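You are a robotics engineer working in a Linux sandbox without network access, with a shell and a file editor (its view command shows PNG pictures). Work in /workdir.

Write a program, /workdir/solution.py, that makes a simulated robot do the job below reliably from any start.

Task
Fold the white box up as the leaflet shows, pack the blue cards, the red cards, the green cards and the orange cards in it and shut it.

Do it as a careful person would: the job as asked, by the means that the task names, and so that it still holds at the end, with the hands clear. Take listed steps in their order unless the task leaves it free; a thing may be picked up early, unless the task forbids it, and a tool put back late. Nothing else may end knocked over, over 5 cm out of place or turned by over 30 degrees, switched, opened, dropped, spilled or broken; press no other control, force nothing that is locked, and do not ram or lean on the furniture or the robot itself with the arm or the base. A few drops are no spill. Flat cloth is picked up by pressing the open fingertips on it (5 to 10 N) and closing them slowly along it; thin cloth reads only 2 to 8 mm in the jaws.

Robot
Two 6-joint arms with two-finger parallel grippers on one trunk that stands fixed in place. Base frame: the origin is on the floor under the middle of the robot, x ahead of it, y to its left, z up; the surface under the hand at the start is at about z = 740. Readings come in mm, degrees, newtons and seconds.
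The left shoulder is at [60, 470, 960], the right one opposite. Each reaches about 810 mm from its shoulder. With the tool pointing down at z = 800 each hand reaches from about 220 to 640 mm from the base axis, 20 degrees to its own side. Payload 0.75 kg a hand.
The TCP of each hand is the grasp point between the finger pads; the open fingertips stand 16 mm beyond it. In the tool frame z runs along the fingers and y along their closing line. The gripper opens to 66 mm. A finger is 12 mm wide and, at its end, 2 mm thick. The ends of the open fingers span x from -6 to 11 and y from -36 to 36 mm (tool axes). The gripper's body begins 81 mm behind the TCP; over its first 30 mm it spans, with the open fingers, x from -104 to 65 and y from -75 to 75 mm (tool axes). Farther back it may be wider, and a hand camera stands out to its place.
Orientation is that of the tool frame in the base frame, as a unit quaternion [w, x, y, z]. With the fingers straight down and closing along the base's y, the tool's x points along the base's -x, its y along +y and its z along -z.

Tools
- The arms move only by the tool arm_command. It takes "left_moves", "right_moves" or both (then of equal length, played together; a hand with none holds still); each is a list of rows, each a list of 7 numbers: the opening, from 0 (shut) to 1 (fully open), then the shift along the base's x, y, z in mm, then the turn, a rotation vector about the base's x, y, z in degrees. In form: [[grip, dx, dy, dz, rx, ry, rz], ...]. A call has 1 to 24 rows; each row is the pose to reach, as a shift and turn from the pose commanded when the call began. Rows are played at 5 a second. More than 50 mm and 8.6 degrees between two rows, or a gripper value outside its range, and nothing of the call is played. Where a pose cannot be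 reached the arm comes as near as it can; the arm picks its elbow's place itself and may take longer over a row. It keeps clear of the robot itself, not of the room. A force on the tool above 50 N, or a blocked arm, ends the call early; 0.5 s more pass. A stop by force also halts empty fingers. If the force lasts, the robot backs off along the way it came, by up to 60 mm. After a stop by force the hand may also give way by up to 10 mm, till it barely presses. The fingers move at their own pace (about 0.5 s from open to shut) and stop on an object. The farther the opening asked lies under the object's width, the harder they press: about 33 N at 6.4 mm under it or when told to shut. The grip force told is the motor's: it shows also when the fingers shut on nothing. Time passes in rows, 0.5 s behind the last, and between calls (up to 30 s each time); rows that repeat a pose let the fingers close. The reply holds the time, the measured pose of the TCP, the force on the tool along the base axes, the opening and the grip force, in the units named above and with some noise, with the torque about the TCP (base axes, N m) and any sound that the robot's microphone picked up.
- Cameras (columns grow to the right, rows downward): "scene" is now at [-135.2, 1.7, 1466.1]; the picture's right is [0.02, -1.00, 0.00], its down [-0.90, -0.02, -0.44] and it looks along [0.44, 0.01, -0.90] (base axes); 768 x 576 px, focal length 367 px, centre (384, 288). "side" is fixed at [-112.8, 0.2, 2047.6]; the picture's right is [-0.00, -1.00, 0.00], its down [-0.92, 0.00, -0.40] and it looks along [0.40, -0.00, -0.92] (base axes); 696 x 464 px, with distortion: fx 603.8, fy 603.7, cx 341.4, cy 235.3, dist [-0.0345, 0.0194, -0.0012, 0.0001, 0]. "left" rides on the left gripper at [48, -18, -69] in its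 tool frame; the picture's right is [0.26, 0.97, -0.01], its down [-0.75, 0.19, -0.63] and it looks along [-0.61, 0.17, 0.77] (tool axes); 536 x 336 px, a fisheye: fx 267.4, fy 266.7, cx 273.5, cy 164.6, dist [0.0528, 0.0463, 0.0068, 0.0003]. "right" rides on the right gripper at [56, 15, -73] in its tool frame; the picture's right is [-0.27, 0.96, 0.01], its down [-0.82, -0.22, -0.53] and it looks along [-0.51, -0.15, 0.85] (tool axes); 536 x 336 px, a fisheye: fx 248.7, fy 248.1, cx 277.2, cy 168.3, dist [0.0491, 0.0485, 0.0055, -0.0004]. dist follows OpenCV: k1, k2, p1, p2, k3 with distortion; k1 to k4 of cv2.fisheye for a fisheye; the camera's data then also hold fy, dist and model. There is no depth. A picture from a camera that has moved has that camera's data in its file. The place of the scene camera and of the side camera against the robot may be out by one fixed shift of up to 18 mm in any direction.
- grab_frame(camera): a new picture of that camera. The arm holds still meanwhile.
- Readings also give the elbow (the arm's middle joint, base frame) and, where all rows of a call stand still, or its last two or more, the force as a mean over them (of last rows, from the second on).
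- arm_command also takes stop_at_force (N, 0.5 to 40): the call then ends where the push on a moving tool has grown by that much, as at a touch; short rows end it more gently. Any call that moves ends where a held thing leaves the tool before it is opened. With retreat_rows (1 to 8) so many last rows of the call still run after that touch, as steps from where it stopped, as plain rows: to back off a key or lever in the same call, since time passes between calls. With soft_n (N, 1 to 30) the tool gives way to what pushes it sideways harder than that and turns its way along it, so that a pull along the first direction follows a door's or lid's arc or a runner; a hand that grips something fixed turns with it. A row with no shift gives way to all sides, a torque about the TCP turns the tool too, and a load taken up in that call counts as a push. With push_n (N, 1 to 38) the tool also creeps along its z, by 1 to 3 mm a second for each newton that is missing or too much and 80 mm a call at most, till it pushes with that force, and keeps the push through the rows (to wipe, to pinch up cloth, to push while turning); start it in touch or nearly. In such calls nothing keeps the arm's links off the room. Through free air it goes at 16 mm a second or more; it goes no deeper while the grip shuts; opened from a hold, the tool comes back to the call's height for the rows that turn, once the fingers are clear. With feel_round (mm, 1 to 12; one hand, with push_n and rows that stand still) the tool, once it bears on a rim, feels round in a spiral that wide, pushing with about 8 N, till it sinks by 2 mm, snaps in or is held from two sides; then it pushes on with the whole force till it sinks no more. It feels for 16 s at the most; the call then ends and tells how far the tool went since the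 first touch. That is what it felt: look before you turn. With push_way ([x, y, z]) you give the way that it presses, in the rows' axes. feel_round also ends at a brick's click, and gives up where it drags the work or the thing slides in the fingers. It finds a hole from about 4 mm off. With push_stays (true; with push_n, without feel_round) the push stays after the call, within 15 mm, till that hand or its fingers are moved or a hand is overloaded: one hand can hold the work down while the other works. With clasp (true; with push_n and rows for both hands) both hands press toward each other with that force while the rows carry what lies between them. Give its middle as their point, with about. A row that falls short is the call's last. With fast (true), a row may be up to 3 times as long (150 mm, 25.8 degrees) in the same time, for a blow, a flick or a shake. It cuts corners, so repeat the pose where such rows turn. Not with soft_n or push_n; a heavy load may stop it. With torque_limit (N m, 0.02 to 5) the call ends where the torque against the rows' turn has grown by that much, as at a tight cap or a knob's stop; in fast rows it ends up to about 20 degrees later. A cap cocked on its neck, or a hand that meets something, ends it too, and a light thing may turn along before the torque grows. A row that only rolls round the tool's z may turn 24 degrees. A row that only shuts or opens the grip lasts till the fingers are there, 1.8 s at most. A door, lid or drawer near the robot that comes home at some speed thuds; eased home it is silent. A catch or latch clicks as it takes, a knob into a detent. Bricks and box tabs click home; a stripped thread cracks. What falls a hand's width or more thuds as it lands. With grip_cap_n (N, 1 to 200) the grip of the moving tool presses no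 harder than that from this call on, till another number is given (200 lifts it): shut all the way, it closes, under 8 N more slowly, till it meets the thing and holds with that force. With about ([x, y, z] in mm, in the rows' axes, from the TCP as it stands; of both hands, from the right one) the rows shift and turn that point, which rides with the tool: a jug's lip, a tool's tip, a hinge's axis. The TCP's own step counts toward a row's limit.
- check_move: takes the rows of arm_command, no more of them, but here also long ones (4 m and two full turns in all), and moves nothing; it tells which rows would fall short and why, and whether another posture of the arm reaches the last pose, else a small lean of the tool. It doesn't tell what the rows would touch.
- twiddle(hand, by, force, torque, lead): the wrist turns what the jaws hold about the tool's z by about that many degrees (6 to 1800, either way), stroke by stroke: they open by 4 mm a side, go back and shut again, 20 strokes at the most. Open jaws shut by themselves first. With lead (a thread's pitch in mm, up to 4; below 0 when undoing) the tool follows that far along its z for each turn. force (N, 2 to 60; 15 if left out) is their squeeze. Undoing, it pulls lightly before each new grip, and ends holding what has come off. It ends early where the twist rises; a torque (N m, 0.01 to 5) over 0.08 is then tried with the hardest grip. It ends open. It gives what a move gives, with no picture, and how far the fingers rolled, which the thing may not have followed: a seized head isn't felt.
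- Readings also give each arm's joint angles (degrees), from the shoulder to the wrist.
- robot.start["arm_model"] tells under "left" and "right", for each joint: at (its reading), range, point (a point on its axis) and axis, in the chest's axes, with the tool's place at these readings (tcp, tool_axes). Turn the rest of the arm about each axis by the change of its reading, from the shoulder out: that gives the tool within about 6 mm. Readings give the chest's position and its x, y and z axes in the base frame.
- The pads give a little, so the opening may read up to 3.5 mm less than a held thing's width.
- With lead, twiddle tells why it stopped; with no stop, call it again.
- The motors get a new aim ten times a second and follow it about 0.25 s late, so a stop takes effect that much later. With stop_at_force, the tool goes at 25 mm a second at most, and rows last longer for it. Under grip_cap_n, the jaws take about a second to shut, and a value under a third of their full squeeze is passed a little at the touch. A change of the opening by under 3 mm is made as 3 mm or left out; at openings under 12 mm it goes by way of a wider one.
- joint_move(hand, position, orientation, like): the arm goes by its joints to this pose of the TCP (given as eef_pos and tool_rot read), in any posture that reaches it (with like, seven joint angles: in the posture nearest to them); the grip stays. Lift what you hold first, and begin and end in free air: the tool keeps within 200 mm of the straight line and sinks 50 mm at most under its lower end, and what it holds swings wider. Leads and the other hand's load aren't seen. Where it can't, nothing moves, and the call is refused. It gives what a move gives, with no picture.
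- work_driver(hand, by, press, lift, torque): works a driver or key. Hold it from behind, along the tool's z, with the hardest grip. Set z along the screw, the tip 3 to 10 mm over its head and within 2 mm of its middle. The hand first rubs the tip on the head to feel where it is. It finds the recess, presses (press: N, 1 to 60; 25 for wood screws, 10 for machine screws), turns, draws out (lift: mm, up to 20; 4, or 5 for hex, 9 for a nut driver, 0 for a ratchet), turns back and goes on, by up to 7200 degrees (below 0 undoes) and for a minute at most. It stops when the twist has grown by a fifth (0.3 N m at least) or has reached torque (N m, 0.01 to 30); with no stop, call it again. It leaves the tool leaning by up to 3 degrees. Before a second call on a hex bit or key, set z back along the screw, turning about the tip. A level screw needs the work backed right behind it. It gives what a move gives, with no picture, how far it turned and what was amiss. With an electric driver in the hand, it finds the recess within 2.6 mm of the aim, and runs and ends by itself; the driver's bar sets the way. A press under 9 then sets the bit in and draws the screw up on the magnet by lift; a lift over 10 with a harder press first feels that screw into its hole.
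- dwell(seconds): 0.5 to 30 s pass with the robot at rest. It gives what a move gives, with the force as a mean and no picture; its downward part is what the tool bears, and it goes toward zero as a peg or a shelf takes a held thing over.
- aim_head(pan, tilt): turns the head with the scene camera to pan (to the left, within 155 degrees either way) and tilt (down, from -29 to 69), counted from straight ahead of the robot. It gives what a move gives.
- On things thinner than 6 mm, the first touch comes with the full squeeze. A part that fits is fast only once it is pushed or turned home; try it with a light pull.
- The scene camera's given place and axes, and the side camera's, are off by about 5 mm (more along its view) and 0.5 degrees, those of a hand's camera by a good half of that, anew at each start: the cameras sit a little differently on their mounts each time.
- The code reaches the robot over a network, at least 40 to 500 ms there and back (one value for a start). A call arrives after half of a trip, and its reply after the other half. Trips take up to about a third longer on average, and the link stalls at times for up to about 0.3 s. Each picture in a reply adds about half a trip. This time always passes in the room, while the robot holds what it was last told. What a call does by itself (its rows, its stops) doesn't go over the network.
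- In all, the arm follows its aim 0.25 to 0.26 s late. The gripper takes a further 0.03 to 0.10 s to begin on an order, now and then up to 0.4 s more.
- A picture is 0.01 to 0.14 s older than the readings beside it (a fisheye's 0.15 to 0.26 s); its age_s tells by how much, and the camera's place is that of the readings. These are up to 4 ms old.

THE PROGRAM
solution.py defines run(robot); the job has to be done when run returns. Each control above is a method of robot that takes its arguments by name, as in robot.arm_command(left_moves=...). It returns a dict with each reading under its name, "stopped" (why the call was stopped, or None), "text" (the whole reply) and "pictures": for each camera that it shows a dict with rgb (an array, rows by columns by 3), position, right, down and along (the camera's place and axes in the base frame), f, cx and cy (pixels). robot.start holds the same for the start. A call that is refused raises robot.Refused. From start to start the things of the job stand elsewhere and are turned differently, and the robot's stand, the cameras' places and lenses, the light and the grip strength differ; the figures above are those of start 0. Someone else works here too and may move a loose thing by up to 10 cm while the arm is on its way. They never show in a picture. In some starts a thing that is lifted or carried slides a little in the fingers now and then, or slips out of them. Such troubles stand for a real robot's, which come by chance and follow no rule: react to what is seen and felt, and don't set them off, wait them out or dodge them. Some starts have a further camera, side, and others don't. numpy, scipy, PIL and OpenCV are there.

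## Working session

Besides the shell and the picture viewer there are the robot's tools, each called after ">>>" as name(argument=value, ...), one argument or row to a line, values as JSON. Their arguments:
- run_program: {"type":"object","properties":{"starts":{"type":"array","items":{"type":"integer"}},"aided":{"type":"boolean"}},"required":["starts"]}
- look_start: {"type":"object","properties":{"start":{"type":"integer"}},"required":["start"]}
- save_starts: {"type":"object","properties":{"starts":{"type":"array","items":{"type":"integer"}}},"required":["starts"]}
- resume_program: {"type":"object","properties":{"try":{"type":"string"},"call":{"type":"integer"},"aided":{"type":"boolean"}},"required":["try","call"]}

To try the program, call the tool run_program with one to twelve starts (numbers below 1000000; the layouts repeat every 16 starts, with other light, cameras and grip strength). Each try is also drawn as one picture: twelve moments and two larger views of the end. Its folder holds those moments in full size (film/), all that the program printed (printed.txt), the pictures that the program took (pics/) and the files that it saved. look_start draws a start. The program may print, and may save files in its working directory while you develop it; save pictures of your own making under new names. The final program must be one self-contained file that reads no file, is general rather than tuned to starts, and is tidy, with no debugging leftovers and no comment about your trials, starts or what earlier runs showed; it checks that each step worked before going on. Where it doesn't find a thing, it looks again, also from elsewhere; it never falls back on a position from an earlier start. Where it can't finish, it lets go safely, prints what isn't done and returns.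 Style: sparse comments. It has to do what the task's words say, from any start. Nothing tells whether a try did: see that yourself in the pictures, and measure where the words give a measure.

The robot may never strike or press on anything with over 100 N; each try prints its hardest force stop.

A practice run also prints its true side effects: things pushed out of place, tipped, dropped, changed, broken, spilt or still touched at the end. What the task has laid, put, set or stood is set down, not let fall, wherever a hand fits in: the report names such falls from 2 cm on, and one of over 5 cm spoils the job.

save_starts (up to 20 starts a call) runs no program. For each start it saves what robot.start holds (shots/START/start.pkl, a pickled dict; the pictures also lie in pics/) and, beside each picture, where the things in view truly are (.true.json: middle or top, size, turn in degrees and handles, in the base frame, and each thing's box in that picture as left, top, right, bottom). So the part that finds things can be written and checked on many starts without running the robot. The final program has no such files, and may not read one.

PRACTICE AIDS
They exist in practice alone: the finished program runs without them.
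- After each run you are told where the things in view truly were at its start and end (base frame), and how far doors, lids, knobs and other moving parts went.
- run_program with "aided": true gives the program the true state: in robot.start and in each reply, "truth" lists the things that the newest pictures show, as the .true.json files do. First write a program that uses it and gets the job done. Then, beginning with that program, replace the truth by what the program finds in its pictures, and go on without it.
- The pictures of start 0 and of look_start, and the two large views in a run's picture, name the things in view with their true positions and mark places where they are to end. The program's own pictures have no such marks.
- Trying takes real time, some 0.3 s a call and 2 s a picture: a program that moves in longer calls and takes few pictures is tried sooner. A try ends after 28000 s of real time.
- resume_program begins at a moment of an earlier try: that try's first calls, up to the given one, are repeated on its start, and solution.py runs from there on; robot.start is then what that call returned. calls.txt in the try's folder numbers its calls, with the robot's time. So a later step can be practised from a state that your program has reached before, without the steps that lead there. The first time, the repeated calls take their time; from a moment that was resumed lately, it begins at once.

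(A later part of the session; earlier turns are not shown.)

```bash
cd /workdir && cat src/a_core.py src/c_rig.py src/d_job.py
```

```text
"""Fold the white mailer box, pack the four card packs in it and shut it.

Lengths are in mm, angles in degrees, forces in N.  The box frame has u away
from the robot, v toward the lid and z up from the table; it is mirrored where
the lid lies to the right, so that one set of moves serves both ways round.
"""
import cv2
import numpy as np
from scipy.optimize import least_squares
from scipy.spatial.transform import Rotation

HANDS = ('left', 'right')
UP = np.array([0.0, 0.0, 1.0])
TABLE_Z = 740.0
OPEN = 66.0
TIP = np.array([3.2, 0.0, 16.0])
inv = np.linalg.inv
norm = np.linalg.norm


class Trouble(Exception):
    """A step that could not be done."""


# ---------------------------------------------------------------- geometry

def sin(a):
    return np.sin(np.radians(a))


def cos(a):
    return np.cos(np.radians(a))


def heading(v):
    return np.degrees(np.arctan2(v[1], v[0]))


def wrap(a, period=360):
    return (a + period / 2) % period - period / 2


def unit(v):
    v = np.asarray(v, float)
    return v / (norm(v, axis=-1, keepdims=True) + 1e-12)


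def rot(vector):
    return Rotation.from_rotvec(vector, degrees=True).as_matrix()


def turn_of(matrix):
    return Rotation.from_matrix(matrix).as_rotvec(degrees=True)


def frame(position=(0, 0, 0), axes=np.eye(3)):
    out = np.eye(4)
    out[:3, :3] = axes
    out[:3, 3] = position
    return out


def squared_up(columns):
    u, _, v = np.linalg.svd(np.array(columns, float).T)
    return u @ v


def apply(pose, points):
    return np.asarray(points, float) @ pose[:3, :3].T + pose[:3, 3]


def nudge(twist, pivot):
    axes = rot(twist[3:])
    return frame(twist[:3] + pivot - axes @ pivot, axes)


def difference(a, b):
    return np.r_[a[:3, 3] - b[:3, 3], turn_of(a[:3, :3] @ b[:3, :3].T)]


def attitude(lean_u, lean_v, spin):
    """Tool axes for a hand leaning that way; at spin 0 its camera is on the -u side."""
    z = -unit([sin(lean_u) / cos(lean_u), sin(lean_v) / cos(lean_v), 1])
    y = unit(np.cross(z, [-cos(spin), -sin(spin), 0]))
    return np.array([np.cross(y, z), y, z]).T


def read_pose(reply, hand):
    w, x, y, z = reply[hand + '_tool_rot']
    return frame(reply[hand + '_eef_pos'], Rotation.from_quat([x, y, z, w]).as_matrix())


class Aim:
    """A tool pose with an opening and the force that the tool is to exert there."""

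    def __init__(self, pose, gap, force=(0, 0, 0)):
        self.pose, self.gap, self.force = pose, gap, np.array(force, float)

    @classmethod
    def at(cls, where, point, stance, gap, finger=0, force=(0, 0, 0)):
        """Puts a fingertip (finger: its side on the tool's y) on a point of a frame."""
        axes = attitude(*stance)
        tip = TIP + [0, finger * gap / 2, 0]
        local = frame(point - axes @ tip + UP * 5 * abs(axes[2, 0]), axes)
        mirror = np.diag([1, np.sign(np.linalg.det(where)), 1, 1])
        return cls(where @ local @ mirror, gap, where[:3, :3] @ force)

    def moved(self, shift=(0, 0, 0), gap=None, force=(0, 0, 0)):
        return Aim(frame(shift) @ self.pose, self.gap if gap is None else gap, force)

    def toward(self, other, t):
        step = difference(other.pose, self.pose) * t
        return Aim(nudge(step, self.pose[:3, 3]) @ self.pose,
                   self.gap + (other.gap - self.gap) * t,
                   self.force + (other.force - self.force) * t)


# -------------------------------------------------------------------- arms

class Arm:
    """Kinematics of one arm, with its sag, friction and softness."""

    JOINTS = [0, 1, 3, 4, 5, 6]
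    FRICTION = np.array([0.25, 0.75, 0.43, 0.17, 0.17, 0.33])
    SOFTNESS = np.degrees(1e-3) / np.array([95.0, 265.0, 220.0, 60.0, 75.0, 20.0])

    def __init__(self, start, hand):
        model = start['arm_model'][hand]
        chest = np.array(start['chest position'])
        self.hand = hand
        self.side = 1 if hand == 'left' else -1
        self.home = np.array(model['at'])[self.JOINTS]
        self.points = np.array(model['point'])[self.JOINTS] + chest
        self.axes = unit(np.array(model['axis'])[self.JOINTS])
        self.limits = np.array(model['range'])[self.JOINTS]
        self.tool = frame(model['tcp'] + chest, squared_up(model['tool_axes']))
        self.offset = np.zeros(6)
        self.mount = np.eye(4)
        self.trim = np.zeros(6)
        self.sense = np.zeros(6)
        self.read(start)
        self.q = self.measured
        self.aim = Aim(self.forward(self.q), self.gap)
        self.command = self.forward(self.q - 0.72 * self.sag(*self.chain(self.q)[:2]))

    def chain(self, q):
        """Tool pose, Jacobian and the joints' places."""
        turns = rot(self.axes * (q - self.home)[:, None])
        axes, points = np.empty((6, 3)), np.empty((6, 3))
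        turned, shift = np.eye(3), np.zeros(3)
        for j in range(6):
            axes[j], points[j] = turned @ self.axes[j], turned @ self.points[j] + shift
            turned = turned @ turns[j]
            shift = points[j] - turned @ self.points[j]
        pose = frame(shift, turned) @ self.tool
        return pose, np.vstack([np.cross(axes, pose[:3, 3] - points).T, axes.T]), points

    def forward(self, q):
        return self.chain(q)[0]

    def inverse(self, pose, q):
        for _ in range(40):
            now, jacobian, _ = self.chain(q)
            error = difference(pose, now)
            if abs(error).max() < 0.01:
                return q
            error[3:] = np.radians(error[3:])
            step = np.degrees(np.linalg.solve(jacobian, error))
            q = q + step * min(1, 20 / abs(step).max())
        return None

    @staticmethod
    def sag(pose, jacobian):
        hand = -np.cross(jacobian[3:].T, pose[:3, 2])[:, 2]
        wrist = (-jacobian[2] - 200 * hand) / 300
        return np.array([0, 0.9 * wrist[1] - 0.3 * wrist[2] + 0.25 * hand[1],
                         0.7 * wrist[2], 0.55 * hand[3], 0.5 * hand[4], 0])

    def read(self, reply):
        self.reading = read_pose(reply, self.hand)
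        angles = np.array(reply[self.hand + '_joint angles'])[self.JOINTS]
        finer = self.inverse(self.reading, angles)
        self.measured = angles if finer is None else finer
        self.gap = reply[self.hand + '_finger_gap']

    @property
    def pose(self):
        return self.forward(self.measured + self.offset)

    def order(self, aim):
        """The pose to command next so that the tool truly follows the aim."""
        q = self.inverse(aim.pose, self.q)
        if q is None:
            raise Trouble(f'a place is out of the {self.hand} arm\'s reach')
        self.sense = np.clip(self.sense + (q - self.q) / 0.2, -1, 1)
        self.q, self.aim = q, aim
        pose, jacobian, _ = self.chain(q)
        load = np.r_[aim.force, np.cross(pose[:3, :3] @ TIP, aim.force)]
        return self.forward(q - self.offset - self.sag(pose, jacobian) + self.trim
                            + self.FRICTION * self.sense + self.SOFTNESS * (load @ jacobian))


# --------------------------------------------------------------- the robot

class Rig:
    """Moves both arms and takes pictures, in one calibrated frame."""

    def __init__(self, robot):
        self.robot = robot
        self.arms = {hand: Arm(robot.start, hand) for hand in HANDS}
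        self.fixed = {name: np.eye(4) for name in ('scene', 'side')
                      if name in robot.start['pictures']}
        self.heard = ''

    def take(self, reply):
        self.heard += reply['text']
        for arm in self.arms.values():
            arm.read(reply)
        return reply

    def move(self, paths, step=25.0, rest=0, **options):
        """Plays aims for one or both arms; False if the robot broke off."""
        rows = {}
        for arm, aims in paths.items():
            rows[arm], last = [], arm.aim
            for aim in aims:
                change = difference(aim.pose, last.pose)
                count = 1 + int(max(norm(change[:3]) / step, norm(change[3:]) / 6.5,
                                    norm(aim.force - last.force) / 8))
                rows[arm] += [last.toward(aim, (k + 1) / count) for k in range(count)]
                last = aim
        length = max(map(len, rows.values())) + rest
        for begin in range(0, length, 24):
            moves = {}
            for arm, aims in rows.items():
                part = [aims[min(k, len(aims) - 1)] for k in range(begin, min(begin + 24, length))]
                poses = [arm.order(aim) for aim in part]
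                moves[arm.hand + '_moves'] = [
                    [float(np.clip(aim.gap / OPEN, 0, 1)), *difference(pose, arm.command).tolist()]
                    for aim, pose in zip(part, poses)]
                arm.command = poses[-1]
            if self.take(self.robot.arm_command(**moves, **options))['stopped']:
                return False
        return True

    def settle(self, arm, tolerance=1.0):
        """In free air, trims the command till the tool is on its aim."""
        for _ in range(3):
            if norm(difference(arm.pose, arm.aim.pose)[:3]) < tolerance:
                return
            error = arm.q - arm.measured - arm.offset
            sense = np.clip(arm.sense + error / 0.15, -1, 1)
            arm.trim = np.clip(arm.trim + 0.7 * error, -1.5, 1.5)
            arm.sense = sense
            self.move({arm: [arm.aim]})

    def picture(self, camera):
        return View(self.robot.grab_frame(camera=camera)['pictures'][camera])

    def view(self, camera):
        view = self.picture(camera)
        if camera in self.fixed:
            view.pose = self.fixed[camera] @ view.pose
        else:
            arm = self.arms[camera]
            view.pose = arm.pose @ arm.mount @ inv(arm.reading) @ view.pose
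            view.pivot, view.doubt = arm.pose[:3, 3], (1.5, 0.4)
        return view


# ----------------------------------------------------------------- the job

class Job:
    def __init__(self, robot):
        self.rig = Rig(robot)
        self.box = None

    def aim(self, *args, **options):
        return Aim.at(self.box.pose, *args, **options)

    def parked(self, arm):
        return Aim.at(np.eye(4), (250, 400 * arm.side, 960), (0, 0, 0), OPEN)

    def survey(self):
        rig = self.rig
        rig.move({arm: [self.parked(arm)] for arm in rig.arms.values()}, step=35)
        rig.take(rig.robot.aim_head(pan=0, tilt=52))
        self.box = find_blank(rig.view('scene'))
        if self.box is None:
            raise Trouble('the flat box was not found')
        order = HANDS if np.linalg.det(self.box.pose) > 0 else HANDS[::-1]
        self.lid_arm, self.front_arm = (rig.arms[hand] for hand in order)

    def calibrate(self):
        """Uses the flat blank as a target to bring both arms and all cameras into one frame."""
        rig, sights = self.rig, []
        for name in rig.fixed:
            view = rig.picture(name)
            told = view.pose
            view.pivot, view.doubt = self.box.pose[:3, 3], (20, 0.6)
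            if Fit([view], self.box, [1e-3] * 6, reaches=(20, 12, 6, 3, 3)).counts[0] > 120:
                sights.append((name, None, told, inv(self.box.pose) @ view.pose))
        for arm, s, v in ((self.front_arm, -1, -70), (self.lid_arm, 1, 170)):
            stops = [((-30, v, 110), (-15, 15 * s, 0)), ((60, v, 70), (-15, 30 * s, 45 * s)),
                     ((50, v + 30 * s, 60), (-5, 35 * s, 90 * s)), ((-90, v, 70), (-10, 20 * s, 90 * s)),
                     ((-70, v + 50 * s, 60), (0, 5 * s, 0)), ((-20, v - 30 * s, 90), (-25, 20 * s, -45 * s)),
                     ((-30, v + 30 * s, 80), (-10, 10 * s, -90 * s))]
            error = np.eye(4)
            for k, (point, stance) in enumerate(stops):
                rig.move({arm: [self.aim(point, stance, OPEN)]}, step=35, rest=2)
                view = rig.picture(arm.hand)
                if k == 0:
                    arm.mount = frame(finger_shift(view, arm.reading))
                camera = arm.mount @ inv(arm.reading) @ view.pose
                view.pose = arm.pose @ camera
                view.pivot, view.doubt = arm.pose[:3, 3], (12, 3)
                view.pose = error @ view.pose
                fit = Fit([view], self.box, [1e-3] * 6, reaches=(40, 30, 16, 8, 5, 3))
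                DBG('cal', arm.hand, fit.counts, fit.spread[6:], fit.total[6:])
                if fit.counts[0] > 60 and fit.spread[6:9].max() < 1:
                    seen = view.pose @ inv(camera)
                    error = frame(difference(seen, arm.pose)[:3])
                    sights.append((arm.hand, arm.measured, None, inv(self.box.pose) @ seen))
            rig.move({arm: [self.parked(arm)]}, step=35)
        self.adjust(sights)

    def adjust(self, sights):
        rig, centre = self.rig, self.box.pose[:3, 3]
        prior = np.array([20, 20, 20, 0.3, 0.3, 2] + [0.6, 0.8, 0.8, 2, 2, 2, 0.35, 0.35, 0.35] * 2)
        level = np.r_[0, 0, 0, np.degrees(np.cross(self.box.pose[:3, 2], UP)), np.zeros(18)]

        def misfits(x):
            pose, rows = nudge(x[:6], centre) @ self.box.pose, []
            for name, q, _, seen in sights:
                if name in HANDS:
                    own = x[6:].reshape(2, 9)[HANDS.index(name)]
                    tool = rig.arms[name].forward(q + own[:6]) @ frame(axes=rot(own[6:]))
                    rows.append(difference(pose @ seen, tool) / [1.3, 1.3, 1.3, 0.3, 0.3, 0.3])
            return np.r_[np.ravel(rows), (x - level) / prior]

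        x = least_squares(misfits, level, loss='soft_l1', f_scale=2, x_scale=prior).x
        DBG('adjust', x, misfits(x)[:-24].reshape(-1, 6).std(0))
        pose = nudge(x[:6], centre) @ self.box.pose
        for hand, own in zip(HANDS, x[6:].reshape(2, 9)):
            arm = rig.arms[hand]
            arm.offset, arm.mount = own[:6], frame(axes=rot(own[6:])) @ arm.mount
            arm.q = arm.q + arm.offset
            arm.aim = Aim(arm.forward(arm.q), arm.aim.gap)
        rig.fixed = {name: pose @ seen @ inv(told) for name, _, told, seen in sights
                     if name not in HANDS}
        self.box = Box(pose)
```

```bash
cd /workdir && cat src/b_vision.py
```

```text
# ----------------------------------------------------------------- the box

def blank_panels():
    """name: (parent, point on the crease, outward direction, outline of the flat panel)"""
    def both(half):
        return half + [(-u, v) for u, v in half[::-1]]

    panels = {
        'floor': (None, (0, 0), (0, 0), both([(106.5, -81.5), (106.5, 81.5)])),
        'front': ('floor', (0, -81.5), (0, -1), both([(108, -130.8), (108, -81.5)])),
        'top': ('front', (0, -130.8), (0, -1), both([(103.5, -137.5), (103.5, -130.8)])),
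        'inner': ('top', (0, -137.5), (0, -1), both([
            (41.3, -183), (44, -186.1), (74.5, -186.1), (77.3, -183), (101.5, -183),
            (103.5, -137.5)])),
        'back': ('floor', (0, 81.5), (0, 1), both([(106.8, 81.5), (106.8, 130.6)])),
        'lid': ('back', (0, 130.6), (0, 1), both([(102, 130.6), (102, 283.5)])),
        'flap': ('lid', (0, 283.5), (0, 1), both([(97.6, 283.5), (85.1, 324.5)])),
    }
    pairs = {
        'side': ('floor', (106.5, 0), (1, 0),
                 [(106.5, -78.3), (155.7, -78.3), (155.7, 78.3), (106.5, 78.3)]),
        'front ear': ('side', (132, -78.3), (0, -1),
                      [(110, -78.3), (110, -137), (143.5, -137), (153.6, -117), (153.6, -78.3)]),
        'back ear': ('side', (132, 78.3), (0, 1),
                     [(153.8, 78.3), (153.8, 113), (143.8, 133), (110, 133), (110, 78.3)]),
        'wing': ('lid', (102, 207), (1, 0),
                 [(102, 134.4), (111.4, 137), (119.6, 142.2), (127.9, 151.2), (136.1, 164),
                  (143.9, 179.7), (143.9, 260.5), (102, 277.5)]),
    }
    for end, s in ENDS.items():
        for name, (parent, point, outward, outline) in pairs.items():
            panels[f'{end} {name}'] = (
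                f'{end} side' if parent == 'side' else parent, (s * point[0], point[1]),
                (s * outward[0], outward[1]), [(s * u, v) for u, v in outline][::s])
    return panels


ENDS = {'far': 1, 'near': -1}
BOARD = 3.0
PANELS = blank_panels()
NAMES = list(PANELS)
SLOTS = [[(u, -72.2), (u + 37, -72.2), (u + 37, -77), (u, -77)] for u in (-77, 40)]
MAP_ORIGIN = np.array([-170.0, -200.0])


def panel_maps():
    maps = np.zeros((len(NAMES), 1080, 680), np.uint8)
    for image, name in zip(maps, NAMES):
        cv2.fillPoly(image, [np.int32(np.round((PANELS[name][3] - MAP_ORIGIN) * 2))], 1)
    return maps


def edge_samples(spacing=4.0):
    rows = []
    outlines = [(k, PANELS[name][3], 0) for k, name in enumerate(NAMES)]
    for k, outline, slot in outlines + [(0, outline, 1) for outline in SLOTS]:
        corners = np.array(outline, float)
        for a, b in zip(corners, np.roll(corners, -1, 0)):
            length = norm(b - a)
            if length > 4.5:
                count, along = max(1, int((length - 3) / spacing)), unit(b - a)
                for s in (np.arange(count) - (count - 1) / 2) * spacing:
                    rows.append((k, slot, *((a + b) / 2 + s * along), 0, along[1], -along[0], 0))
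    rows = np.array(rows)
    return rows[:, 0].astype(int), rows[:, 1] > 0, rows[:, 2:5], rows[:, 5:]


def carries(hinge, name):
    return name is not None and (name == hinge or carries(hinge, PANELS[name][0]))


PANEL_MAPS = panel_maps()
EDGE_PANEL, EDGE_OF_SLOT, EDGE_POINT, EDGE_NORMAL = edge_samples()
CARRIED = {hinge: np.array([carries(hinge, name) for name in NAMES]) for hinge in NAMES}


def crease(name):
    """A point on a panel's crease, its outward direction and its axis, on the flat blank."""
    _, point, outward, _ = PANELS[name]
    outward = np.array([*outward, 0.0])
    return np.array([*point, BOARD / 2]), outward, np.cross(outward, UP)


class Box:
    def __init__(self, pose, angles=None):
        self.pose = pose
        self.angles = dict(angles or dict.fromkeys(NAMES[1:], 0.0))

    def bent(self, angles):
        return Box(self.pose, {**self.angles, **angles})

    def frames(self):
        """For each panel, the map from the flat blank to the room."""
        out = {'floor': self.pose}
        for name in NAMES[1:]:
            point, _, axis = crease(name)
            fold = nudge(np.r_[0, 0, 0, axis * self.angles[name]], point)
            out[name] = out[PANELS[name][0]] @ fold
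        return out


# ------------------------------------------------------------------ seeing

class View:
    """A picture with its camera's pose, and how far that pose may be out."""

    def __init__(self, picture):
        self.data = picture
        self.pose = frame(picture['position'],
                          squared_up([picture[k] for k in ('right', 'down', 'along')]))
        self.pivot = self.pose[:3, 3]
        self.doubt = (0.3, 0.02)
        self.rgb = rgb = np.asarray(picture['rgb'], np.float32)
        paleness = np.log((2 * rgb[..., 2] + 10) / (rgb[..., 0] + rgb[..., 1] + 10))
        self.layers = np.dstack([rgb[..., 2], paleness, rgb.max(2)])
        self.white = np.percentile(rgb[..., 2], 97)

    def pixels(self, points):
        d = self.data
        x, y, z = np.moveaxis((points - self.pose[:3, 3]) @ self.pose[:3, :3], -1, 0)
        k = d.get('dist')
        if d.get('model') == 'fisheye':
            r = np.hypot(x, y) + 1e-9
            t = np.arctan2(r, z)
            scale = t * np.polyval([*k[::-1], 1], t * t) / r
            a, b = x * scale, y * scale
        else:
            a, b = x / np.maximum(z, 1), y / np.maximum(z, 1)
            if k is not None:
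                r = a * a + b * b
                scale = np.polyval([k[4], k[1], k[0], 1], r)
                a, b = (a * scale + 2 * k[2] * a * b + k[3] * (r + 2 * a * a),
                        b * scale + 2 * k[3] * a * b + k[2] * (r + 2 * b * b))
        return np.stack([d['cx'] + d['f'] * a, d['cy'] + (d.get('fy') or d['f']) * b], -1)

    def shows(self, pixels, margin=5):
        size = np.array(self.rgb.shape[1::-1])
        return ((pixels > margin) & (pixels < size - 1 - margin)).all(-1)

    def across(self, points, along, outward):
        """Pixels of points on edges, and the edges' outward normals in the picture."""
        p = self.pixels(points)
        n = unit((self.pixels(points + along) - p)[:, ::-1] * [1, -1])
        return p, n * np.sign((n * (self.pixels(points + outward) - p)).sum(1))[:, None]


def sample(image, pixels):
    pixels = np.float32(pixels)
    return cv2.remap(image, pixels[..., 0], pixels[..., 1], cv2.INTER_LINEAR)


def first_hit(frames, eye, points, skip):
    """How far along the rays from the eye to the points (1 there) a panel is met."""
    nearest = np.full(len(points), np.inf)
    for k, pose in enumerate(frames):
        back = inv(pose)
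        a = apply(back, eye)
        ray = apply(back, points) - a
        for level in (0, BOARD):
            t = (level - a[2]) / (ray[:, 2] + 1e-9)
            cell = np.clip((a[:2] + t[:, None] * ray[:, :2] - MAP_ORIGIN) * 2 + 0.5,
                           0, [679, 1079]).astype(int)
            hit = (PANEL_MAPS[k, cell[:, 1], cell[:, 0]] > 0) & (t > 0) & (skip != k)
            nearest[hit] = np.minimum(nearest[hit], t[hit])
    return nearest


def outline_in(view, box):
    """Edge points of the box that stand against its surroundings in a view."""
    frames = np.array([*box.frames().values()])
    eye = view.pose[:3, 3]
    height = np.array([apply(inv(pose), eye)[2] for pose in frames])[EDGE_PANEL]
    axes, origin = frames[EDGE_PANEL, :3, :3], frames[EDGE_PANEL, :3, 3]
    flat = EDGE_POINT + np.outer(height > BOARD / 2, UP * BOARD)
    points = np.einsum('nij,nj->ni', axes, flat) + origin
    outward = np.einsum('nij,nj->ni', axes, EDGE_NORMAL)
    along = np.cross(outward, axes[:, :, 2])
    distance = norm(points - eye, axis=1)
    beside = unit(np.cross(along, points - eye))
    facing = (beside * outward).sum(1)
    beside *= (np.sign(facing) * distance * 3.5 / view.data['f'])[:, None]
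    keep = view.shows(view.pixels(points)) & (abs(facing) > 0.12)
    keep &= first_hit(frames, eye, points, EDGE_PANEL) > 1 - 1 / distance
    keep &= EDGE_OF_SLOT | np.isinf(first_hit(frames, eye, points + beside, EDGE_PANEL))
    return (EDGE_PANEL[keep], points[keep],
            *view.across(points[keep], along[keep], outward[keep]))


def edge_strength(view, pixels, normals, reach):
    """Along each normal: how strongly white board gives way to something else."""
    steps = np.arange(-reach - 3, reach + 3.1, 0.5)
    profile = sample(view.layers, pixels[:, None] + normals[:, None] * steps[:, None])
    blue, pale, bright = np.moveaxis(profile, -1, 0)
    slope = (blue[:, 4:-8] - blue[:, 8:-4]) / view.white
    board = (blue[:, :-12] > 0.4 * view.white) & (pale[:, :-12] - pale[:, 12:] > 0.08)
    lit = bright[:, 12:] > 0.25 * view.white
    return steps[6:-6], slope, slope * (board & lit)


def find_edges(view, pixels, normals, reach):
    steps, slope, strength = edge_strength(view, pixels, normals, reach)
    rows = np.arange(len(pixels))
    best = np.clip((strength * (1 - 0.3 * abs(steps) / reach)).argmax(1), 1, len(steps) - 2)
    a, b, c = (slope[rows, best + k] for k in (-1, 0, 1))
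    found = (strength[rows, best] > 0.04) & (b >= a) & (b >= c)
    return found, steps[best] + 0.25 * (a - c) / (a - 2 * b + c - 1e-9)


class Fit:
    """Moves a box, some of its creases and the cameras till its outline lies on the edges seen."""

    def __init__(self, views, box, doubt, hinges=None, reaches=(12, 8, 5, 3)):
        self.views, self.box, self.hinges = views, box, list(hinges or {})
        doubts = [*doubt, *(hinges or {}).values()]
        self.size = len(doubts)
        for view in views:
            doubts += list(np.repeat(view.doubt, 3))
        self.prior = np.array(doubts, float) ** -2
        self.total = np.zeros(len(doubts))
        for reach in reaches:
            matches = [self.match(view, reach) for view in views]
            for k in range(6):
                self.improve(matches, max(0.6, reach / 3 * 0.65 ** k))
        good = [m[0][abs(self.misfit(v, m)) < 1.2] for v, m in zip(views, matches)]
        self.counts = [len(g) for g in good]
        self.support = dict(zip(NAMES, np.bincount(np.concatenate(good), minlength=len(NAMES))))
        self.spread = np.sqrt(np.diag(inv(self.information)))

    def match(self, view, reach):
        panel, points, pixels, normals = outline_in(view, self.box)
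        if len(panel) == 0:
            return panel, points, pixels, normals
        found, shift = find_edges(view, pixels, normals, reach)
        back = inv(np.array([*self.box.frames().values()]))[panel]
        flat = np.einsum('nij,nj->ni', back[:, :3, :3], points) + back[:, :3, 3]
        return panel[found], flat[found], (pixels + normals * shift[:, None])[found], normals[found]

    def placed(self, panel, flat):
        poses = np.array([*self.box.frames().values()])[panel]
        return np.einsum('nij,nj->ni', poses[:, :3, :3], flat) + poses[:, :3, 3]

    def misfit(self, view, match):
        panel, flat, seen, normals = match
        return ((seen - view.pixels(self.placed(panel, flat))) * normals).sum(1)

    def improve(self, matches, scale):
        frames = self.box.frames()
        centre = self.box.pose[:3, 3]
        mirror = np.sign(np.linalg.det(self.box.pose))
        self.information, pull = np.diag(self.prior), -self.prior * self.total
        for k, (view, (panel, flat, seen, normals)) in enumerate(zip(self.views, matches)):
            points = self.placed(panel, flat)
            pixels = view.pixels(points)
            error = ((seen - pixels) * normals).sum(1)
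            slope = np.stack([((view.pixels(points + d * 0.01) - pixels) * normals).sum(1) * 100
                              for d in np.eye(3)], 1)
            rows = np.zeros((len(points), len(self.total)))
            rows[:, :6] = np.c_[slope, np.radians(np.cross(points - centre, slope))]
            for j, name in enumerate(self.hinges):
                point, _, axis = crease(name)
                moment = np.cross(points - apply(frames[name], point), slope)
                rows[:, 6 + j] = (np.radians(moment @ (frames[name][:3, :3] @ axis))
                                  * mirror * CARRIED[name][panel])
            own = self.size + 6 * k
            rows[:, own:own + 6] = -np.c_[slope, np.radians(np.cross(points - view.pivot, slope))]
            weight = scale ** 2 / (scale ** 2 + error ** 2 / 2) ** 2
            self.information += (rows.T * weight) @ rows
            pull += (rows.T * weight) @ error
        step = np.linalg.solve(self.information, pull)
        self.total += step
        self.box = Box(nudge(step[:6], centre) @ self.box.pose, self.box.angles).bent(
            {name: self.box.angles[name] + step[6 + j] for j, name in enumerate(self.hinges)})
        for view, twist in zip(self.views, step[self.size:].reshape(-1, 6)):
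            view.pose = nudge(twist, view.pivot) @ view.pose


def table_grid(height, cell):
    x, y = np.mgrid[120:920:cell, -680:680:cell]
    return np.dstack([x, y, np.full(x.shape, height)])


def find_blank(view):
    """The flat blank anywhere on the table, or None."""
    cell, half = 4, 90
    grid = table_grid(TABLE_Z, cell)
    top = sample(view.layers[..., 0], view.pixels(grid))
    top = cv2.copyMakeBorder(top, half, half, half, half, cv2.BORDER_REPLICATE)
    guesses = []
    for mirror in (1, -1):
        scores = []
        for yaw in range(-90, 90, 3):
            axes = rot(UP * yaw) @ np.diag([1, mirror, 1])
            shape = np.zeros((2 * half + 1,) * 2, np.float32)
            for *_, outline in PANELS.values():
                corners = np.array(outline) @ axes[:2, :2].T / cell + half
                cv2.fillPoly(shape, [np.int32(np.round(corners[:, ::-1]))], 1)
            score = cv2.matchTemplate(top, shape - cv2.blur(shape, (9, 9)), cv2.TM_CCORR)
            at = np.unravel_index(score.argmax(), score.shape)
            scores.append((score[at], frame(grid[at], axes)))
        guess = max(scores, key=lambda s: s[0])[1]
        guesses.append(Fit([view], Box(guess), (20, 20, 15, 0.5, 0.5, 5), reaches=(8, 5, 3, 3)))
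    best = max(guesses, key=lambda fit: fit.counts[0])
    return best.box if best.counts[0] > 170 else None


def finger_shift(view, tool):
    """The shift of a hand camera that lays the open fingers on their picture."""
    depth, width = np.linspace(2, 50, 13), np.linspace(-0.3, 6.7, 6)
    edge = np.c_[-1.8 - 0.21 * depth, 0 * depth, TIP[2] - depth]
    end = np.c_[width, 0 * width, 0 * width + TIP[2]]
    points = np.vstack([np.vstack([edge, end]) + [0, s * OPEN / 2, 0] for s in (1, -1)])
    along = np.array(([(0.21, 0, 1)] * len(edge) + [(1, 0, 0)] * len(end)) * 2)
    outward = np.array(([(-1, 0, 0)] * len(edge) + [(0, 0, 1)] * len(end)) * 2)
    _, normals = view.across(apply(tool, points), along @ tool[:3, :3].T, outward @ tool[:3, :3].T)
    bright = np.minimum(view.layers[..., 2], np.float32(np.percentile(view.layers[..., 2], 70)))
    shift = np.zeros(3)
    for step, count, reach in ((1, 10, 2), (0.4, 4, 1.2), (0.12, 4, 1)):
        span = slice(-count, count + 1)
        shifts = shift + np.mgrid[span, span, span].reshape(3, -1).T * step
        pixels = view.pixels(apply(tool, points - shifts[:, None]))
        image = cv2.GaussianBlur(bright, (0, 0), 0.6 * reach)
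        outer, inner = (sample(image, pixels + s * reach * normals) for s in (1, -1))
        shift = shifts[((outer - inner) / np.sqrt(outer + inner + 20)).mean(1).argmax()]
    return shift
```

```bash
cd /workdir && cat dev/prim.py dev/hook.py dev/e4.py dev/e6.py dev/e7.py
```

```text
DRY = False
def spot(job, name, angle, r, along=0, off=-1.5, others={}):
    fr = Box(np.eye(4), {**job.box.angles, **others, name: angle}).frames()[name]
    p, o, a = crease(name)
    return apply(fr, p + r * o + along * abs(a) + off * UP), fr[:3, :3] @ o, fr[:3, 2]
def over(job, W, aim, h=85):
    z = job.box.pose[2, 3] + h + 16
    return [W.aim.moved(), W.aim.moved(max(0, z - W.aim.pose[2, 3]) * UP), aim.moved(max(0, z - aim.pose[2, 3]) * UP), aim]
def up(job, *arms, h=85): job.rig.move({a: over(job, a, a.aim, h)[:2] for a in arms})
def hold(job, arm, point, stance, force=25):
    job.rig.move({arm: over(job, arm, job.aim((*point, 14), stance, 0))})
    job.rig.move({arm: [job.aim((*point, 3), stance, 0), job.aim((*point, 3), stance, 0, force=-force * UP)]}, step=6)
def lean(job, arm, force): return arm.aim.moved(force=job.box.pose[:3, :3] @ force)
def drag(job, x, y):
    rig = job.rig; B = job.box.pose
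    goal = nudge(np.r_[x - B[0, 3], y - B[1, 3], 0, 0, 0, -heading(B[:, 0])], B[:3, 3]) @ B
    pts = {job.lid_arm: ((-20, 180), (0, 0, -30)), job.front_arm: ((-20, -100), (0, 0, 30))}
    rig.move({a: over(job, a, job.aim((*p, 14), s, 0)) for a, (p, s) in pts.items()})
    paths = {}
    for a, (p, s) in pts.items():
        a0, a1 = job.aim((*p, 3), s, 0), Aim.at(goal, (*p, 3), s, 0); f = 4 * unit(a1.pose[:3, 3] - a0.pose[:3, 3]) - 12 * UP
        paths[a] = [a0, a0.moved(force=-12 * UP)] + [a0.toward(a1, t).moved(force=f) for t in np.linspace(0, 1, 14)] + [a1.moved(force=-12 * UP), a1]
    rig.move(paths, step=15); up(job, *pts)
    job.box = Box(goal, job.box.angles)
def lift(job, name, W, H, ws, along, reach, top=35, N=22, down=6, gap=64):
    rig = job.rig
    p, o, _ = spot(job, name, 0, reach, along)
    f = int(np.sign(attitude(*ws)[:, 1] @ o))
    at = lambda q, F=(0, 0, 0), gap=gap: job.aim(q, ws, gap, f, F)
    rig.move({W: over(job, W, at(p + 6 * o + 10 * UP))})
    path = [at(p + 5 * o, -4 * UP), at(p, -down * UP - 4 * o), at(p, -down * UP - N * o)]
    rig.move({W: path, H: [H.aim] * 5 + [lean(job, H, (N - 8) * o - 30 * UP)]}, step=4); SHOW(job, 'in', W, f)
    path = []
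    for a in range(0, top + 1, 5):
        q, r, t = spot(job, name, a, reach, along); path.append(at(q, -N * r + np.interp(a, (0, 15, 30), (0, 4.5, 3)) * t))
    rig.move({W: path}, step=4); SHOW(job, 'lifted', W, f)
    rig.move({W: [at(q, -3 * r), at(spot(job, name, top - 12, reach + 2, along)[0]), at(spot(job, name, top - 15, reach + 12, along)[0]), at(p + 6 * o, -3 * UP)], H: [lean(job, H, -30 * UP)]}, step=8); SHOW(job, 'off', W, f)
    return at, f
def fold(job, name, W, H, ws, along, reach, top, **kw):
    at, f = lift(job, name, W, H, ws, along, reach, **kw)
    p, o, _ = spot(job, name, 0, reach, along)
    def arc(a, T=5):
        q, r, t = spot(job, name, a, reach if a < 80 else reach - 13, along)
        return at(q - 10 * UP * (a < 80), T * t * min(1, a / 100 + .2) - T * r * (a < 50), np.interp(a, (50, 135), (64, 24)))
    job.rig.move({W: [at(p, -3 * UP - 7 * o)] + [arc(a) for a in np.linspace(15, top, 9)]}, step=6); SHOW(job, 'folded', W, f)
    job.rig.move({W: [arc(a, 0) for a in np.linspace(top, top / 2 - 12, 6)]}, step=10); SHOW(job, 'back', W, f)
    job.box.angles[name] = top / 2
def ear(job, end, which, W, ws, d=33):
    name, side = f'{end} {which} ear', f'{end} side'; s = ENDS[end]
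    f = -s * int(np.sign(attitude(*ws)[0, 1]))
    def at(a, off, gap, sa=None, T=0, dd=d):
        q, r, t = spot(job, name, a, dd, s * 4, off, {side: sa or job.box.angles[side]})
        return job.aim(q * [1, 1, 0] + 31 * UP, ws, gap, f, T * t * [1, 1, 0])
    job.rig.move({W: over(job, W, at(0, -28, 5))}); SHOW(job, 'ear0', W, f)
    job.rig.move({W: [at(0, -12, 5, 83, 1), at(15, -12, 5, 83, 3), at(40, -12, 20, 83, 2)]}, step=8); SHOW(job, 'ear40', W, f)
    job.rig.move({W: [at(60, -10, 40, 80, 1.5), at(90, -9, 60, 72, 1.5)]}, step=8); SHOW(job, 'ear90', W, f); PIC(job, W)
    if not DRY and TANG(job)[name]['now'] < 55: raise Trouble('ear')
    job.rig.move({W: [at(115, -8, 58, 72, 1), at(140, -5, 40, 80)]}, step=8); SHOW(job, 'ear140', W, f)
    job.rig.move({W: [at(160, -2, 26, 80), at(172, -1.5, 5, 81)]}, step=5, rest=3); SHOW(job, 'pinch', W, f); PIC(job, W)
    job.rig.move({W: [at(160, -2, 26, 80), at(140, -5, 45, 80), at(115, -8, 58, 72), at(90, -9, 60, 68), at(70, -10, 60, 66)]}, step=8); SHOW(job, 'earback', W, f)
    job.box.angles[name] = 85
def front(job):
    rig = job.rig; L, F = job.lid_arm, job.front_arm
    rig.move({F: [job.aim((0, -170, 90), (0, -8, 0), 64)], L: [job.aim((0, 55, 85), (-8, 25, 0), 0)]})
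    hold(job, L, (0, 55), (-8, 25, 0))
    lift(job, 'front', F, L, (0, -8, 0), 0, 101.5, top=35, N=12); PIC(job, F)
    ws = (0, -30, 0); f = int(np.sign(attitude(*ws)[1, 1]))
    rig.move({F: [job.aim((0, -205, 12), (0, -20, 0), 10, f), job.aim((0, -195, 4), ws, 0, f)]}, step=12); SHOW(job, 'pre', F, f)
    def arc(a):
        q, r, t = spot(job, 'front', a, 101.5, 0, -4)
        return job.aim(q - 13 * UP, ws, 0, f, 1.5 * t - 3 * r * (a < 50))
    rig.move({F: [arc(a) for a in range(10, 91, 10)]}, step=8); SHOW(job, 'up', F, f); PIC(job, F)
    for a, gap, lv, T in ((25, 10, -30, 7), (55, 30, -28, 4), (90, 48, -25, 4), (115, 42, -18, 4), (135, 32, -10, 4), (160, 20, -3, 3), (180, 0, 0, 0)):
        r, t = np.array([0, sin(a), cos(a)]), np.array([0, cos(a), -sin(a)])
        rig.move({F: [job.aim(np.array([0, -80 + a / 45, 51]) + 33 * r - 1.5 * t - [0, 4 * (a == 180), 0], (0, lv, 0), gap, f, T * t)]}, step=5, rest=2); PIC(job, F); SHOW(job, 'roll%d' % a, F, f)
    rig.move({F: [F.aim.moved(gap=30)]}, rest=3); PIC(job, F); SHOW(job, 'open', F, f)


import pickle, base64, zlib, traceback
np.set_printoptions(precision=1, suppress=True, linewidth=220)
_LOG = open('log.txt', 'w')
_S = dict(n=0, truth={}, log=[])
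def DBG(*a):
    print(_S['n'], *[round(float(x), 1) if isinstance(x, (float, np.floating)) else x for x in a], file=_LOG, flush=True)
_SHORT = lambda n: n.replace('white box ', '').replace('right ', 'R').replace('left ', 'L').replace('front ear', 'fe').replace('back ear', 'be').replace('lid wing', 'wing').replace(' wall', '').replace('wall ', '').replace('lid flap', 'flap')
def TRUTH():
    t = _S['truth']
    if 'white box' not in t: return ''
    b = t['white box']
    return '| T %s y%d t%d ' % ([int(v) for v in b['centre']], b['yaw'], b['tilt']) + ' '.join('%s=%.0f' % (_SHORT(k), v['now']) for k, v in sorted(t.items()) if 'now' in v and _changed(k, v['now']))
def SHOW(job, tag, arm, finger=0):
    Bi = inv(job.box.pose); tip = TIP + [0, finger * np.sign(np.linalg.det(Bi)) * arm.gap / 2, 0]
    DBG(tag, arm.hand[0], 'aim', apply(Bi @ arm.aim.pose, tip), 'got', apply(Bi @ arm.pose, tip), 'F', (Bi[:3, :3] @ _S['r'][arm.hand + '_ft_force']).round(), 'g', arm.gap, TRUTH())
class _Spy:
    def __init__(s, robot): s._r = robot; s.start = robot.start; s._see(robot.start)
    def _see(s, r):
        if 'truth' in r: _S['truth'] = {x['name']: x for x in r['truth']}
        if 'left_eef_pos' in r: _S['r'] = r
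    def __getattr__(s, name):
        f = getattr(s._r, name)
        def g(**kw):
            r = f(**kw); _S['n'] += 1; s._see(r)
            for p in r['pictures'].values(): p['n'] = _S['n']
            _S['log'].append((_S['n'], name, kw, r))
            ex = [l[:260] for l in r['text'].split('\n') if not l.startswith(('left_', 'right_', 'chest', 'head pan', 'time:', 'left joints', 'right joints', 'taken', 'every row'))]
            if ex or r['stopped']: DBG('  !!', r['stopped'], ex)
            if 'approached as far' in r['text'] and _S.get('strict', 1): raise RuntimeError('short')
            return r
        return g
_KEEP = []
def KEEP(tag, **kw): _KEEP.append((_S['n'], tag, pickle.loads(pickle.dumps(_pack(kw, {})))))
def _pack(o, memo):
    if type(o).__name__ in globals() and type(o) is globals()[type(o).__name__] and hasattr(o, '__dict__'):
        if isinstance(o, _Spy): return ('@spy',)
        if isinstance(o, View): return ('@view', o.data.get('n'), o.pose, o.pivot, o.doubt)
        if id(o) in memo: return ('@ref', id(o))
        memo[id(o)] = 1
        return ('@obj', id(o), type(o).__name__, _pack(o.__dict__, memo))
    if isinstance(o, dict): return {k: _pack(v, memo) for k, v in o.items()}
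    if isinstance(o, list): return [_pack(v, memo) for v in o]
    return o
def _unpack(o, memo):
    if isinstance(o, tuple) and o and isinstance(o[0], str) and o[0][0] == '@':
        if o[0] == '@spy': return memo['spy']
        if o[0] == '@ref': return memo[o[1]]
        if o[0] == '@view':
            if 'pics' not in memo: return None
            v = View(memo['pics'][o[1]]); v.pose, v.pivot, v.doubt = o[2:]; return v
        x = memo[o[1]] = object.__new__(globals()[o[2]]); x.__dict__.update(_unpack(o[3], memo)); return x
    if isinstance(o, dict): return {k: _unpack(v, memo) for k, v in o.items()}
    if isinstance(o, list): return [_unpack(v, memo) for v in o]
    return o
def CKPT(job, name):
    _LAST.clear()
    DBG('== CKPT', name, 't=%d' % _S['r']['time'], TRUTH())
    pickle.dump((_S['n'], _pack(job, {})), open('ck_%s.pkl' % name, 'wb'))
def PIC(job, *cams):
    for c in cams: KEEP('pic', view=job.rig.view(c if isinstance(c, str) else c.hand), box=job.box)
    pass
def run(robot):
    spy = _Spy(robot)
    try:
        if RESUME:
            _S['n'], st = pickle.loads(zlib.decompress(base64.b64decode(RESUME[1])))
            job = _unpack(st, {'spy': spy})
        else: job = Job(spy)
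        main(job, RESUME and RESUME[0])
    except Exception:
        DBG(' '.join(l.strip() for l in traceback.format_exc().split('\n') if '^^' not in l).replace('File "solution.py",', '')[-500:]); print('EXC')
    finally:
        pickle.dump((_S['log'], _KEEP), open('log.pkl', 'wb'))
_TN = {'far side': 'right side', 'near side': 'left side', 'front': 'front wall', 'top': 'wall top', 'inner': 'inner wall', 'back': 'back wall', 'lid': 'lid', 'flap': 'lid flap', 'far wing': 'right lid wing', 'near wing': 'left lid wing',
       'far front ear': 'right front ear', 'near front ear': 'left front ear', 'far back ear': 'right back ear', 'near back ear': 'left back ear'}
def TANG(job):
    sw = (lambda n: n) if np.linalg.det(job.box.pose) > 0 else (lambda n: n.replace('right', '#').replace('left', 'right').replace('#', 'left'))
    return {k: _S['truth']['white box ' + sw(v)] for k, v in _TN.items() if 'white box ' + sw(v) in _S['truth']}
def TPOSE(job):
    t = TANG(job); fr = Box(np.diag([1, np.sign(np.linalg.det(job.box.pose)), 1, 1.]), {**job.box.angles, **{k: v['now'] for k, v in t.items()}}).frames()
    ks = [k for k in t if PANELS[k][0] == 'floor' or PANELS[k][0] in t and PANELS[PANELS[k][0]][0] == 'floor' and 'ear' not in k]
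    a = np.array([apply(fr[k], crease(k)[0])[:2] for k in ks] + [[0, 0]]); b = np.array([t[k]['pivot'][:2] for k in ks] + [_S['truth']['white box']['centre'][:2]])
    c = lambda p: (p - p.mean(0)) @ [1, 1j]; yaw = np.degrees(np.angle((c(b) * c(a).conj()).sum())); R = rot(UP * yaw)
    return frame([*(b.mean(0) - R[:2, :2] @ a.mean(0)), 0], R)
def CHEAT(job, cam='scene'):
    PIC(job, cam); now = TPOSE(job)
    if not hasattr(job, '_t0'): job._t0 = inv(now) @ job.box.pose
    job.box = Box(now @ job._t0, {**job.box.angles, **{k: v['now'] for k, v in TANG(job).items()}})
_LAST = {}
def _changed(k, v):
    if abs(_LAST.get(k, 0) - v) < 1.5: return False
    _LAST[k] = v; return True
def main(job, resumed):
    rig = job.rig
    L, F = job.lid_arm, job.front_arm
    CHEAT(job)
    if resumed == 'cal': drag(job, 415, -75); CHEAT(job); CKPT(job, 'placed')
    rig.move({F: [job.aim((150, -100, 90), (-8, -22, 90), 24)]})
    hold(job, L, (-45, -35), (-15, 30, 30))
    fold(job, 'far side', F, L, (6, -24, 90), -55, 49.2, 140)
    up(job, F, L); CHEAT(job)
    rig.move({F: [job.aim((100, -150, 90), (0, -15, 90), 24), job.aim((-130, -100, 90), (5, -5, 90), 24)], L: [job.aim((-45, 100, 90), (0, 28, 30), 0)]})
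    hold(job, L, (55, 70), (0, 28, 30))
    fold(job, 'near side', F, L, (-6, -20, 90), 50, 49.2, 140)
    up(job, F, L); CHEAT(job)
    CKPT(job, 'sides')
    if min(job.box.angles['near side'], job.box.angles['far side']) < 50: return
    ears(job)
def ears(job):
    rig = job.rig
    L, F = job.lid_arm, job.front_arm
    for end, which, W, H, hp, hs, ws in (('near', 'front', F, L, (-86, 60), (0, 22, 90), (0, -12, 90)), ('near', 'back', L, F, (-86, -60), (0, -12, -60), (0, 30, -90)),
                                         ('far', 'back', L, F, (90, -60), (-5, -15, -90), (-6, 40, -90)), ('far', 'front', F, L, (95, 60), (-12, 30, 90), (0, -25, 90))):
        e = 1 if which == 'back' else -1
        rig.move({W: [job.aim((ENDS[end] * 140, e * 130, 90), ws, 5)], H: [job.aim((*hp, 85), hs, 0)]})
        hold(job, H, hp, hs, 20); PIC(job, W)
        ear(job, end, which, W, ws)
        up(job, W); up(job, H); CHEAT(job); CKPT(job, end + which)
def main(job, resumed):
    rig = job.rig
    L, F = job.lid_arm, job.front_arm
    CHEAT(job)
    ears(job, {'sides': 0, 'nearfront': 1, 'nearback': 2, 'farfront': 3}.get(resumed, 4))
    front(job); CKPT(job, 'front')
def ears(job, k):
    rig = job.rig
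    L, F = job.lid_arm, job.front_arm
    for end, which, W, H, hp, hs, ws in (('near', 'front', F, L, (-88, 50), (0, 22, 90), (2, -15, 90)), ('near', 'back', L, F, (-86, -28), (0, -12, -60), (2, 35, -90)),
                                         ('far', 'front', F, L, (92, 50), (-12, 30, 70), (0, -25, 90)), ('far', 'back', L, F, (92, -25), (-5, -18, -90), (-12, 38, -90)))[k:]:
        e = 1 if which == 'back' else -1
        rig.move({W: [job.aim((ENDS[end] * 140, e * 130, 90), ws, 5)], H: [job.aim((*hp, 85), hs, 0)]})
        hold(job, H, hp, hs, 20)
        ear(job, end, which, W, ws)
        up(job, W); up(job, H); CHEAT(job); CKPT(job, end + which)
def main(job, resumed):
    rig = job.rig; L, F = job.lid_arm, job.front_arm
    CHEAT(job)
    rig.move({F: [job.aim((0, -170, 90), (0, -8, 0), 64)], L: [job.aim((0, 55, 85), (-8, 25, 0), 0)]})
    hold(job, L, (0, 55), (-8, 25, 0))
    ws = (0, -10, 0); f = -1; o = np.array([0, -1., 0]); p = 183 * o
    at = lambda q, F=(0, 0, 0), gap=64: job.aim(q, ws, gap, f, F)
    rig.move({F: over(job, F, at(p + 6 * o + 10 * UP))}); PIC(job, F); CKPT(job, 'hover')
    rig.move({F: [at(p + 5 * o, -4 * UP), at(p, -6 * UP - 4 * o), at(p, -6 * UP - 14 * o)]}, step=4)
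    for a in range(0, 46, 3):
        q, r, t = spot(job, 'front', a, 101.5)
        rig.move({F: [at(q, -np.interp(a, (0, 20, 45), (14, 14, 6)) * r + np.interp(a, (0, 15, 30), (0, 2, 1)) * t)]}, step=4); SHOW(job, a, F, f)
        if a in (12, 24): PIC(job, F)
    PIC(job, F)
```

```bash
cd /workdir && ls runs && ./lg && ./m 019 2 536 120-160 && ls start0/pics
```

```text
002_start0
003_start0
004_start0
004_start12
004_start3
006_start0
007_start0
008_start0
009_start0
010_start0
011_start0
012_start0
013_start0
014_start0
015_start0
016_start0
017_start0
018_start0
019_start0
runs/019_start0 22:56
129 == CKPT hover t=235 | T [417, -83, 742] y-4 t0 Lbe=91 Lfe=86 Lside=65 Rbe=92 Rfe=92 Rside=65
131 0 r aim [  -0.  -183.8   -0.1] got [  -1.3 -183.1   -0.2] F [ -5. -15.   3.] g 65.7 | T [418, -82, 742] y-3 t0 
132 3 r aim [   0.  -183.8    5.2] got [  -0.5 -182.6    4.6] F [ -2. -12.  -5.] g 65.7 | T [418, -82, 742] y-3 t0 front=3
133 6 r aim [  -0.  -183.4   10.5] got [  -0.1 -182.    10.6] F [ -2. -13.  -5.] g 65.7 | T [418, -81, 742] y-3 t0 inner=2 top=3
134 9 r aim [  -0.  -182.8   15.7] got [   0.1 -181.    15.2] F [ -1. -11.  -4.] g 65.7 | T [418, -81, 742] y-3 t0 front=4 inner=5 top=5
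135 12 r aim [  -0.  -181.9   21. ] got [   0.5 -179.5   21.2] F [ -1. -13.  -4.] g 65.7 | T [418, -81, 742] y-3 t0 front=6 inner=6 top=7
137 15 r aim [   0.  -180.6   26.2] got [   0.7 -177.1   27.8] F [ -1. -11.  -2.] g 65.4 | T [418, -81, 742] y-3 t0 front=8 inner=9 top=9
138 18 r aim [   0.  -179.2   31.3] got [   0.7 -175.    33.4] F [ -2. -11.  -2.] g 65.4 | T [418, -81, 742] y-3 t0 front=9 inner=10 top=11
139 21 r aim [  -0.  -177.3   36.4] got [   0.4 -172.4   39.3] F [ -1. -10.  -2.] g 65.1 | T [418, -81, 742] y-3 t0 front=12
140 24 r aim [  -0.  -175.4   41.3] got [   0.4 -171.1   42.2] F [-0. -9. -3.] g 65.1 | T [418, -81, 742] y-3 t0 
142 27 r aim [   0.  -173.    46.2] got [   0.4 -168.4   47.3] F [ 1. -7. -4.] g 64.8 | T [418, -81, 742] y-3 t0 front=16
143 30 r aim [  -0.  -170.1   51. ] got [  -5.5 -156.    52.5] F [-0.  0. -4.] g 63.9 | T [418, -81, 742] y-3 t0 front=1 inner=-1 top=-1
144 33 r aim [  -0.  -167.4   55.5] got [  -6.  -152.2   57. ] F [ 0.  1. -4.] g 63.9 | T [418, -81, 742] y-3 t0 
145 36 r aim [   0.  -164.4   60. ] got [  -5.4 -152.3   61.2] F [ 1. -1. -4.] g 63.9 | T [418, -81, 742] y-3 t0 
146 39 r aim [   0.  -161.3   64.2] got [  -4.4 -151.3   64.7] F [-0. -1. -4.] g 63.9 | T [418, -81, 742] y-3 t0 
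147 42 r aim [  -0.  -157.9   68.3] got [  -3.7 -149.5   68.5] F [ 1. -0. -4.] g 63.9 | T [418, -81, 742] y-3 t0 
148 45 r aim [  -0.  -154.3   72.2] got [  -3.6 -147.3   72.5] F [ 1. -1. -4.] g 63.9 | T [418, -81, 742] y-3 t0 
000_left.json
000_left.png
000_right.json
000_right.png
000_scene.json
000_scene.png
000_side.json
000_side.png
```

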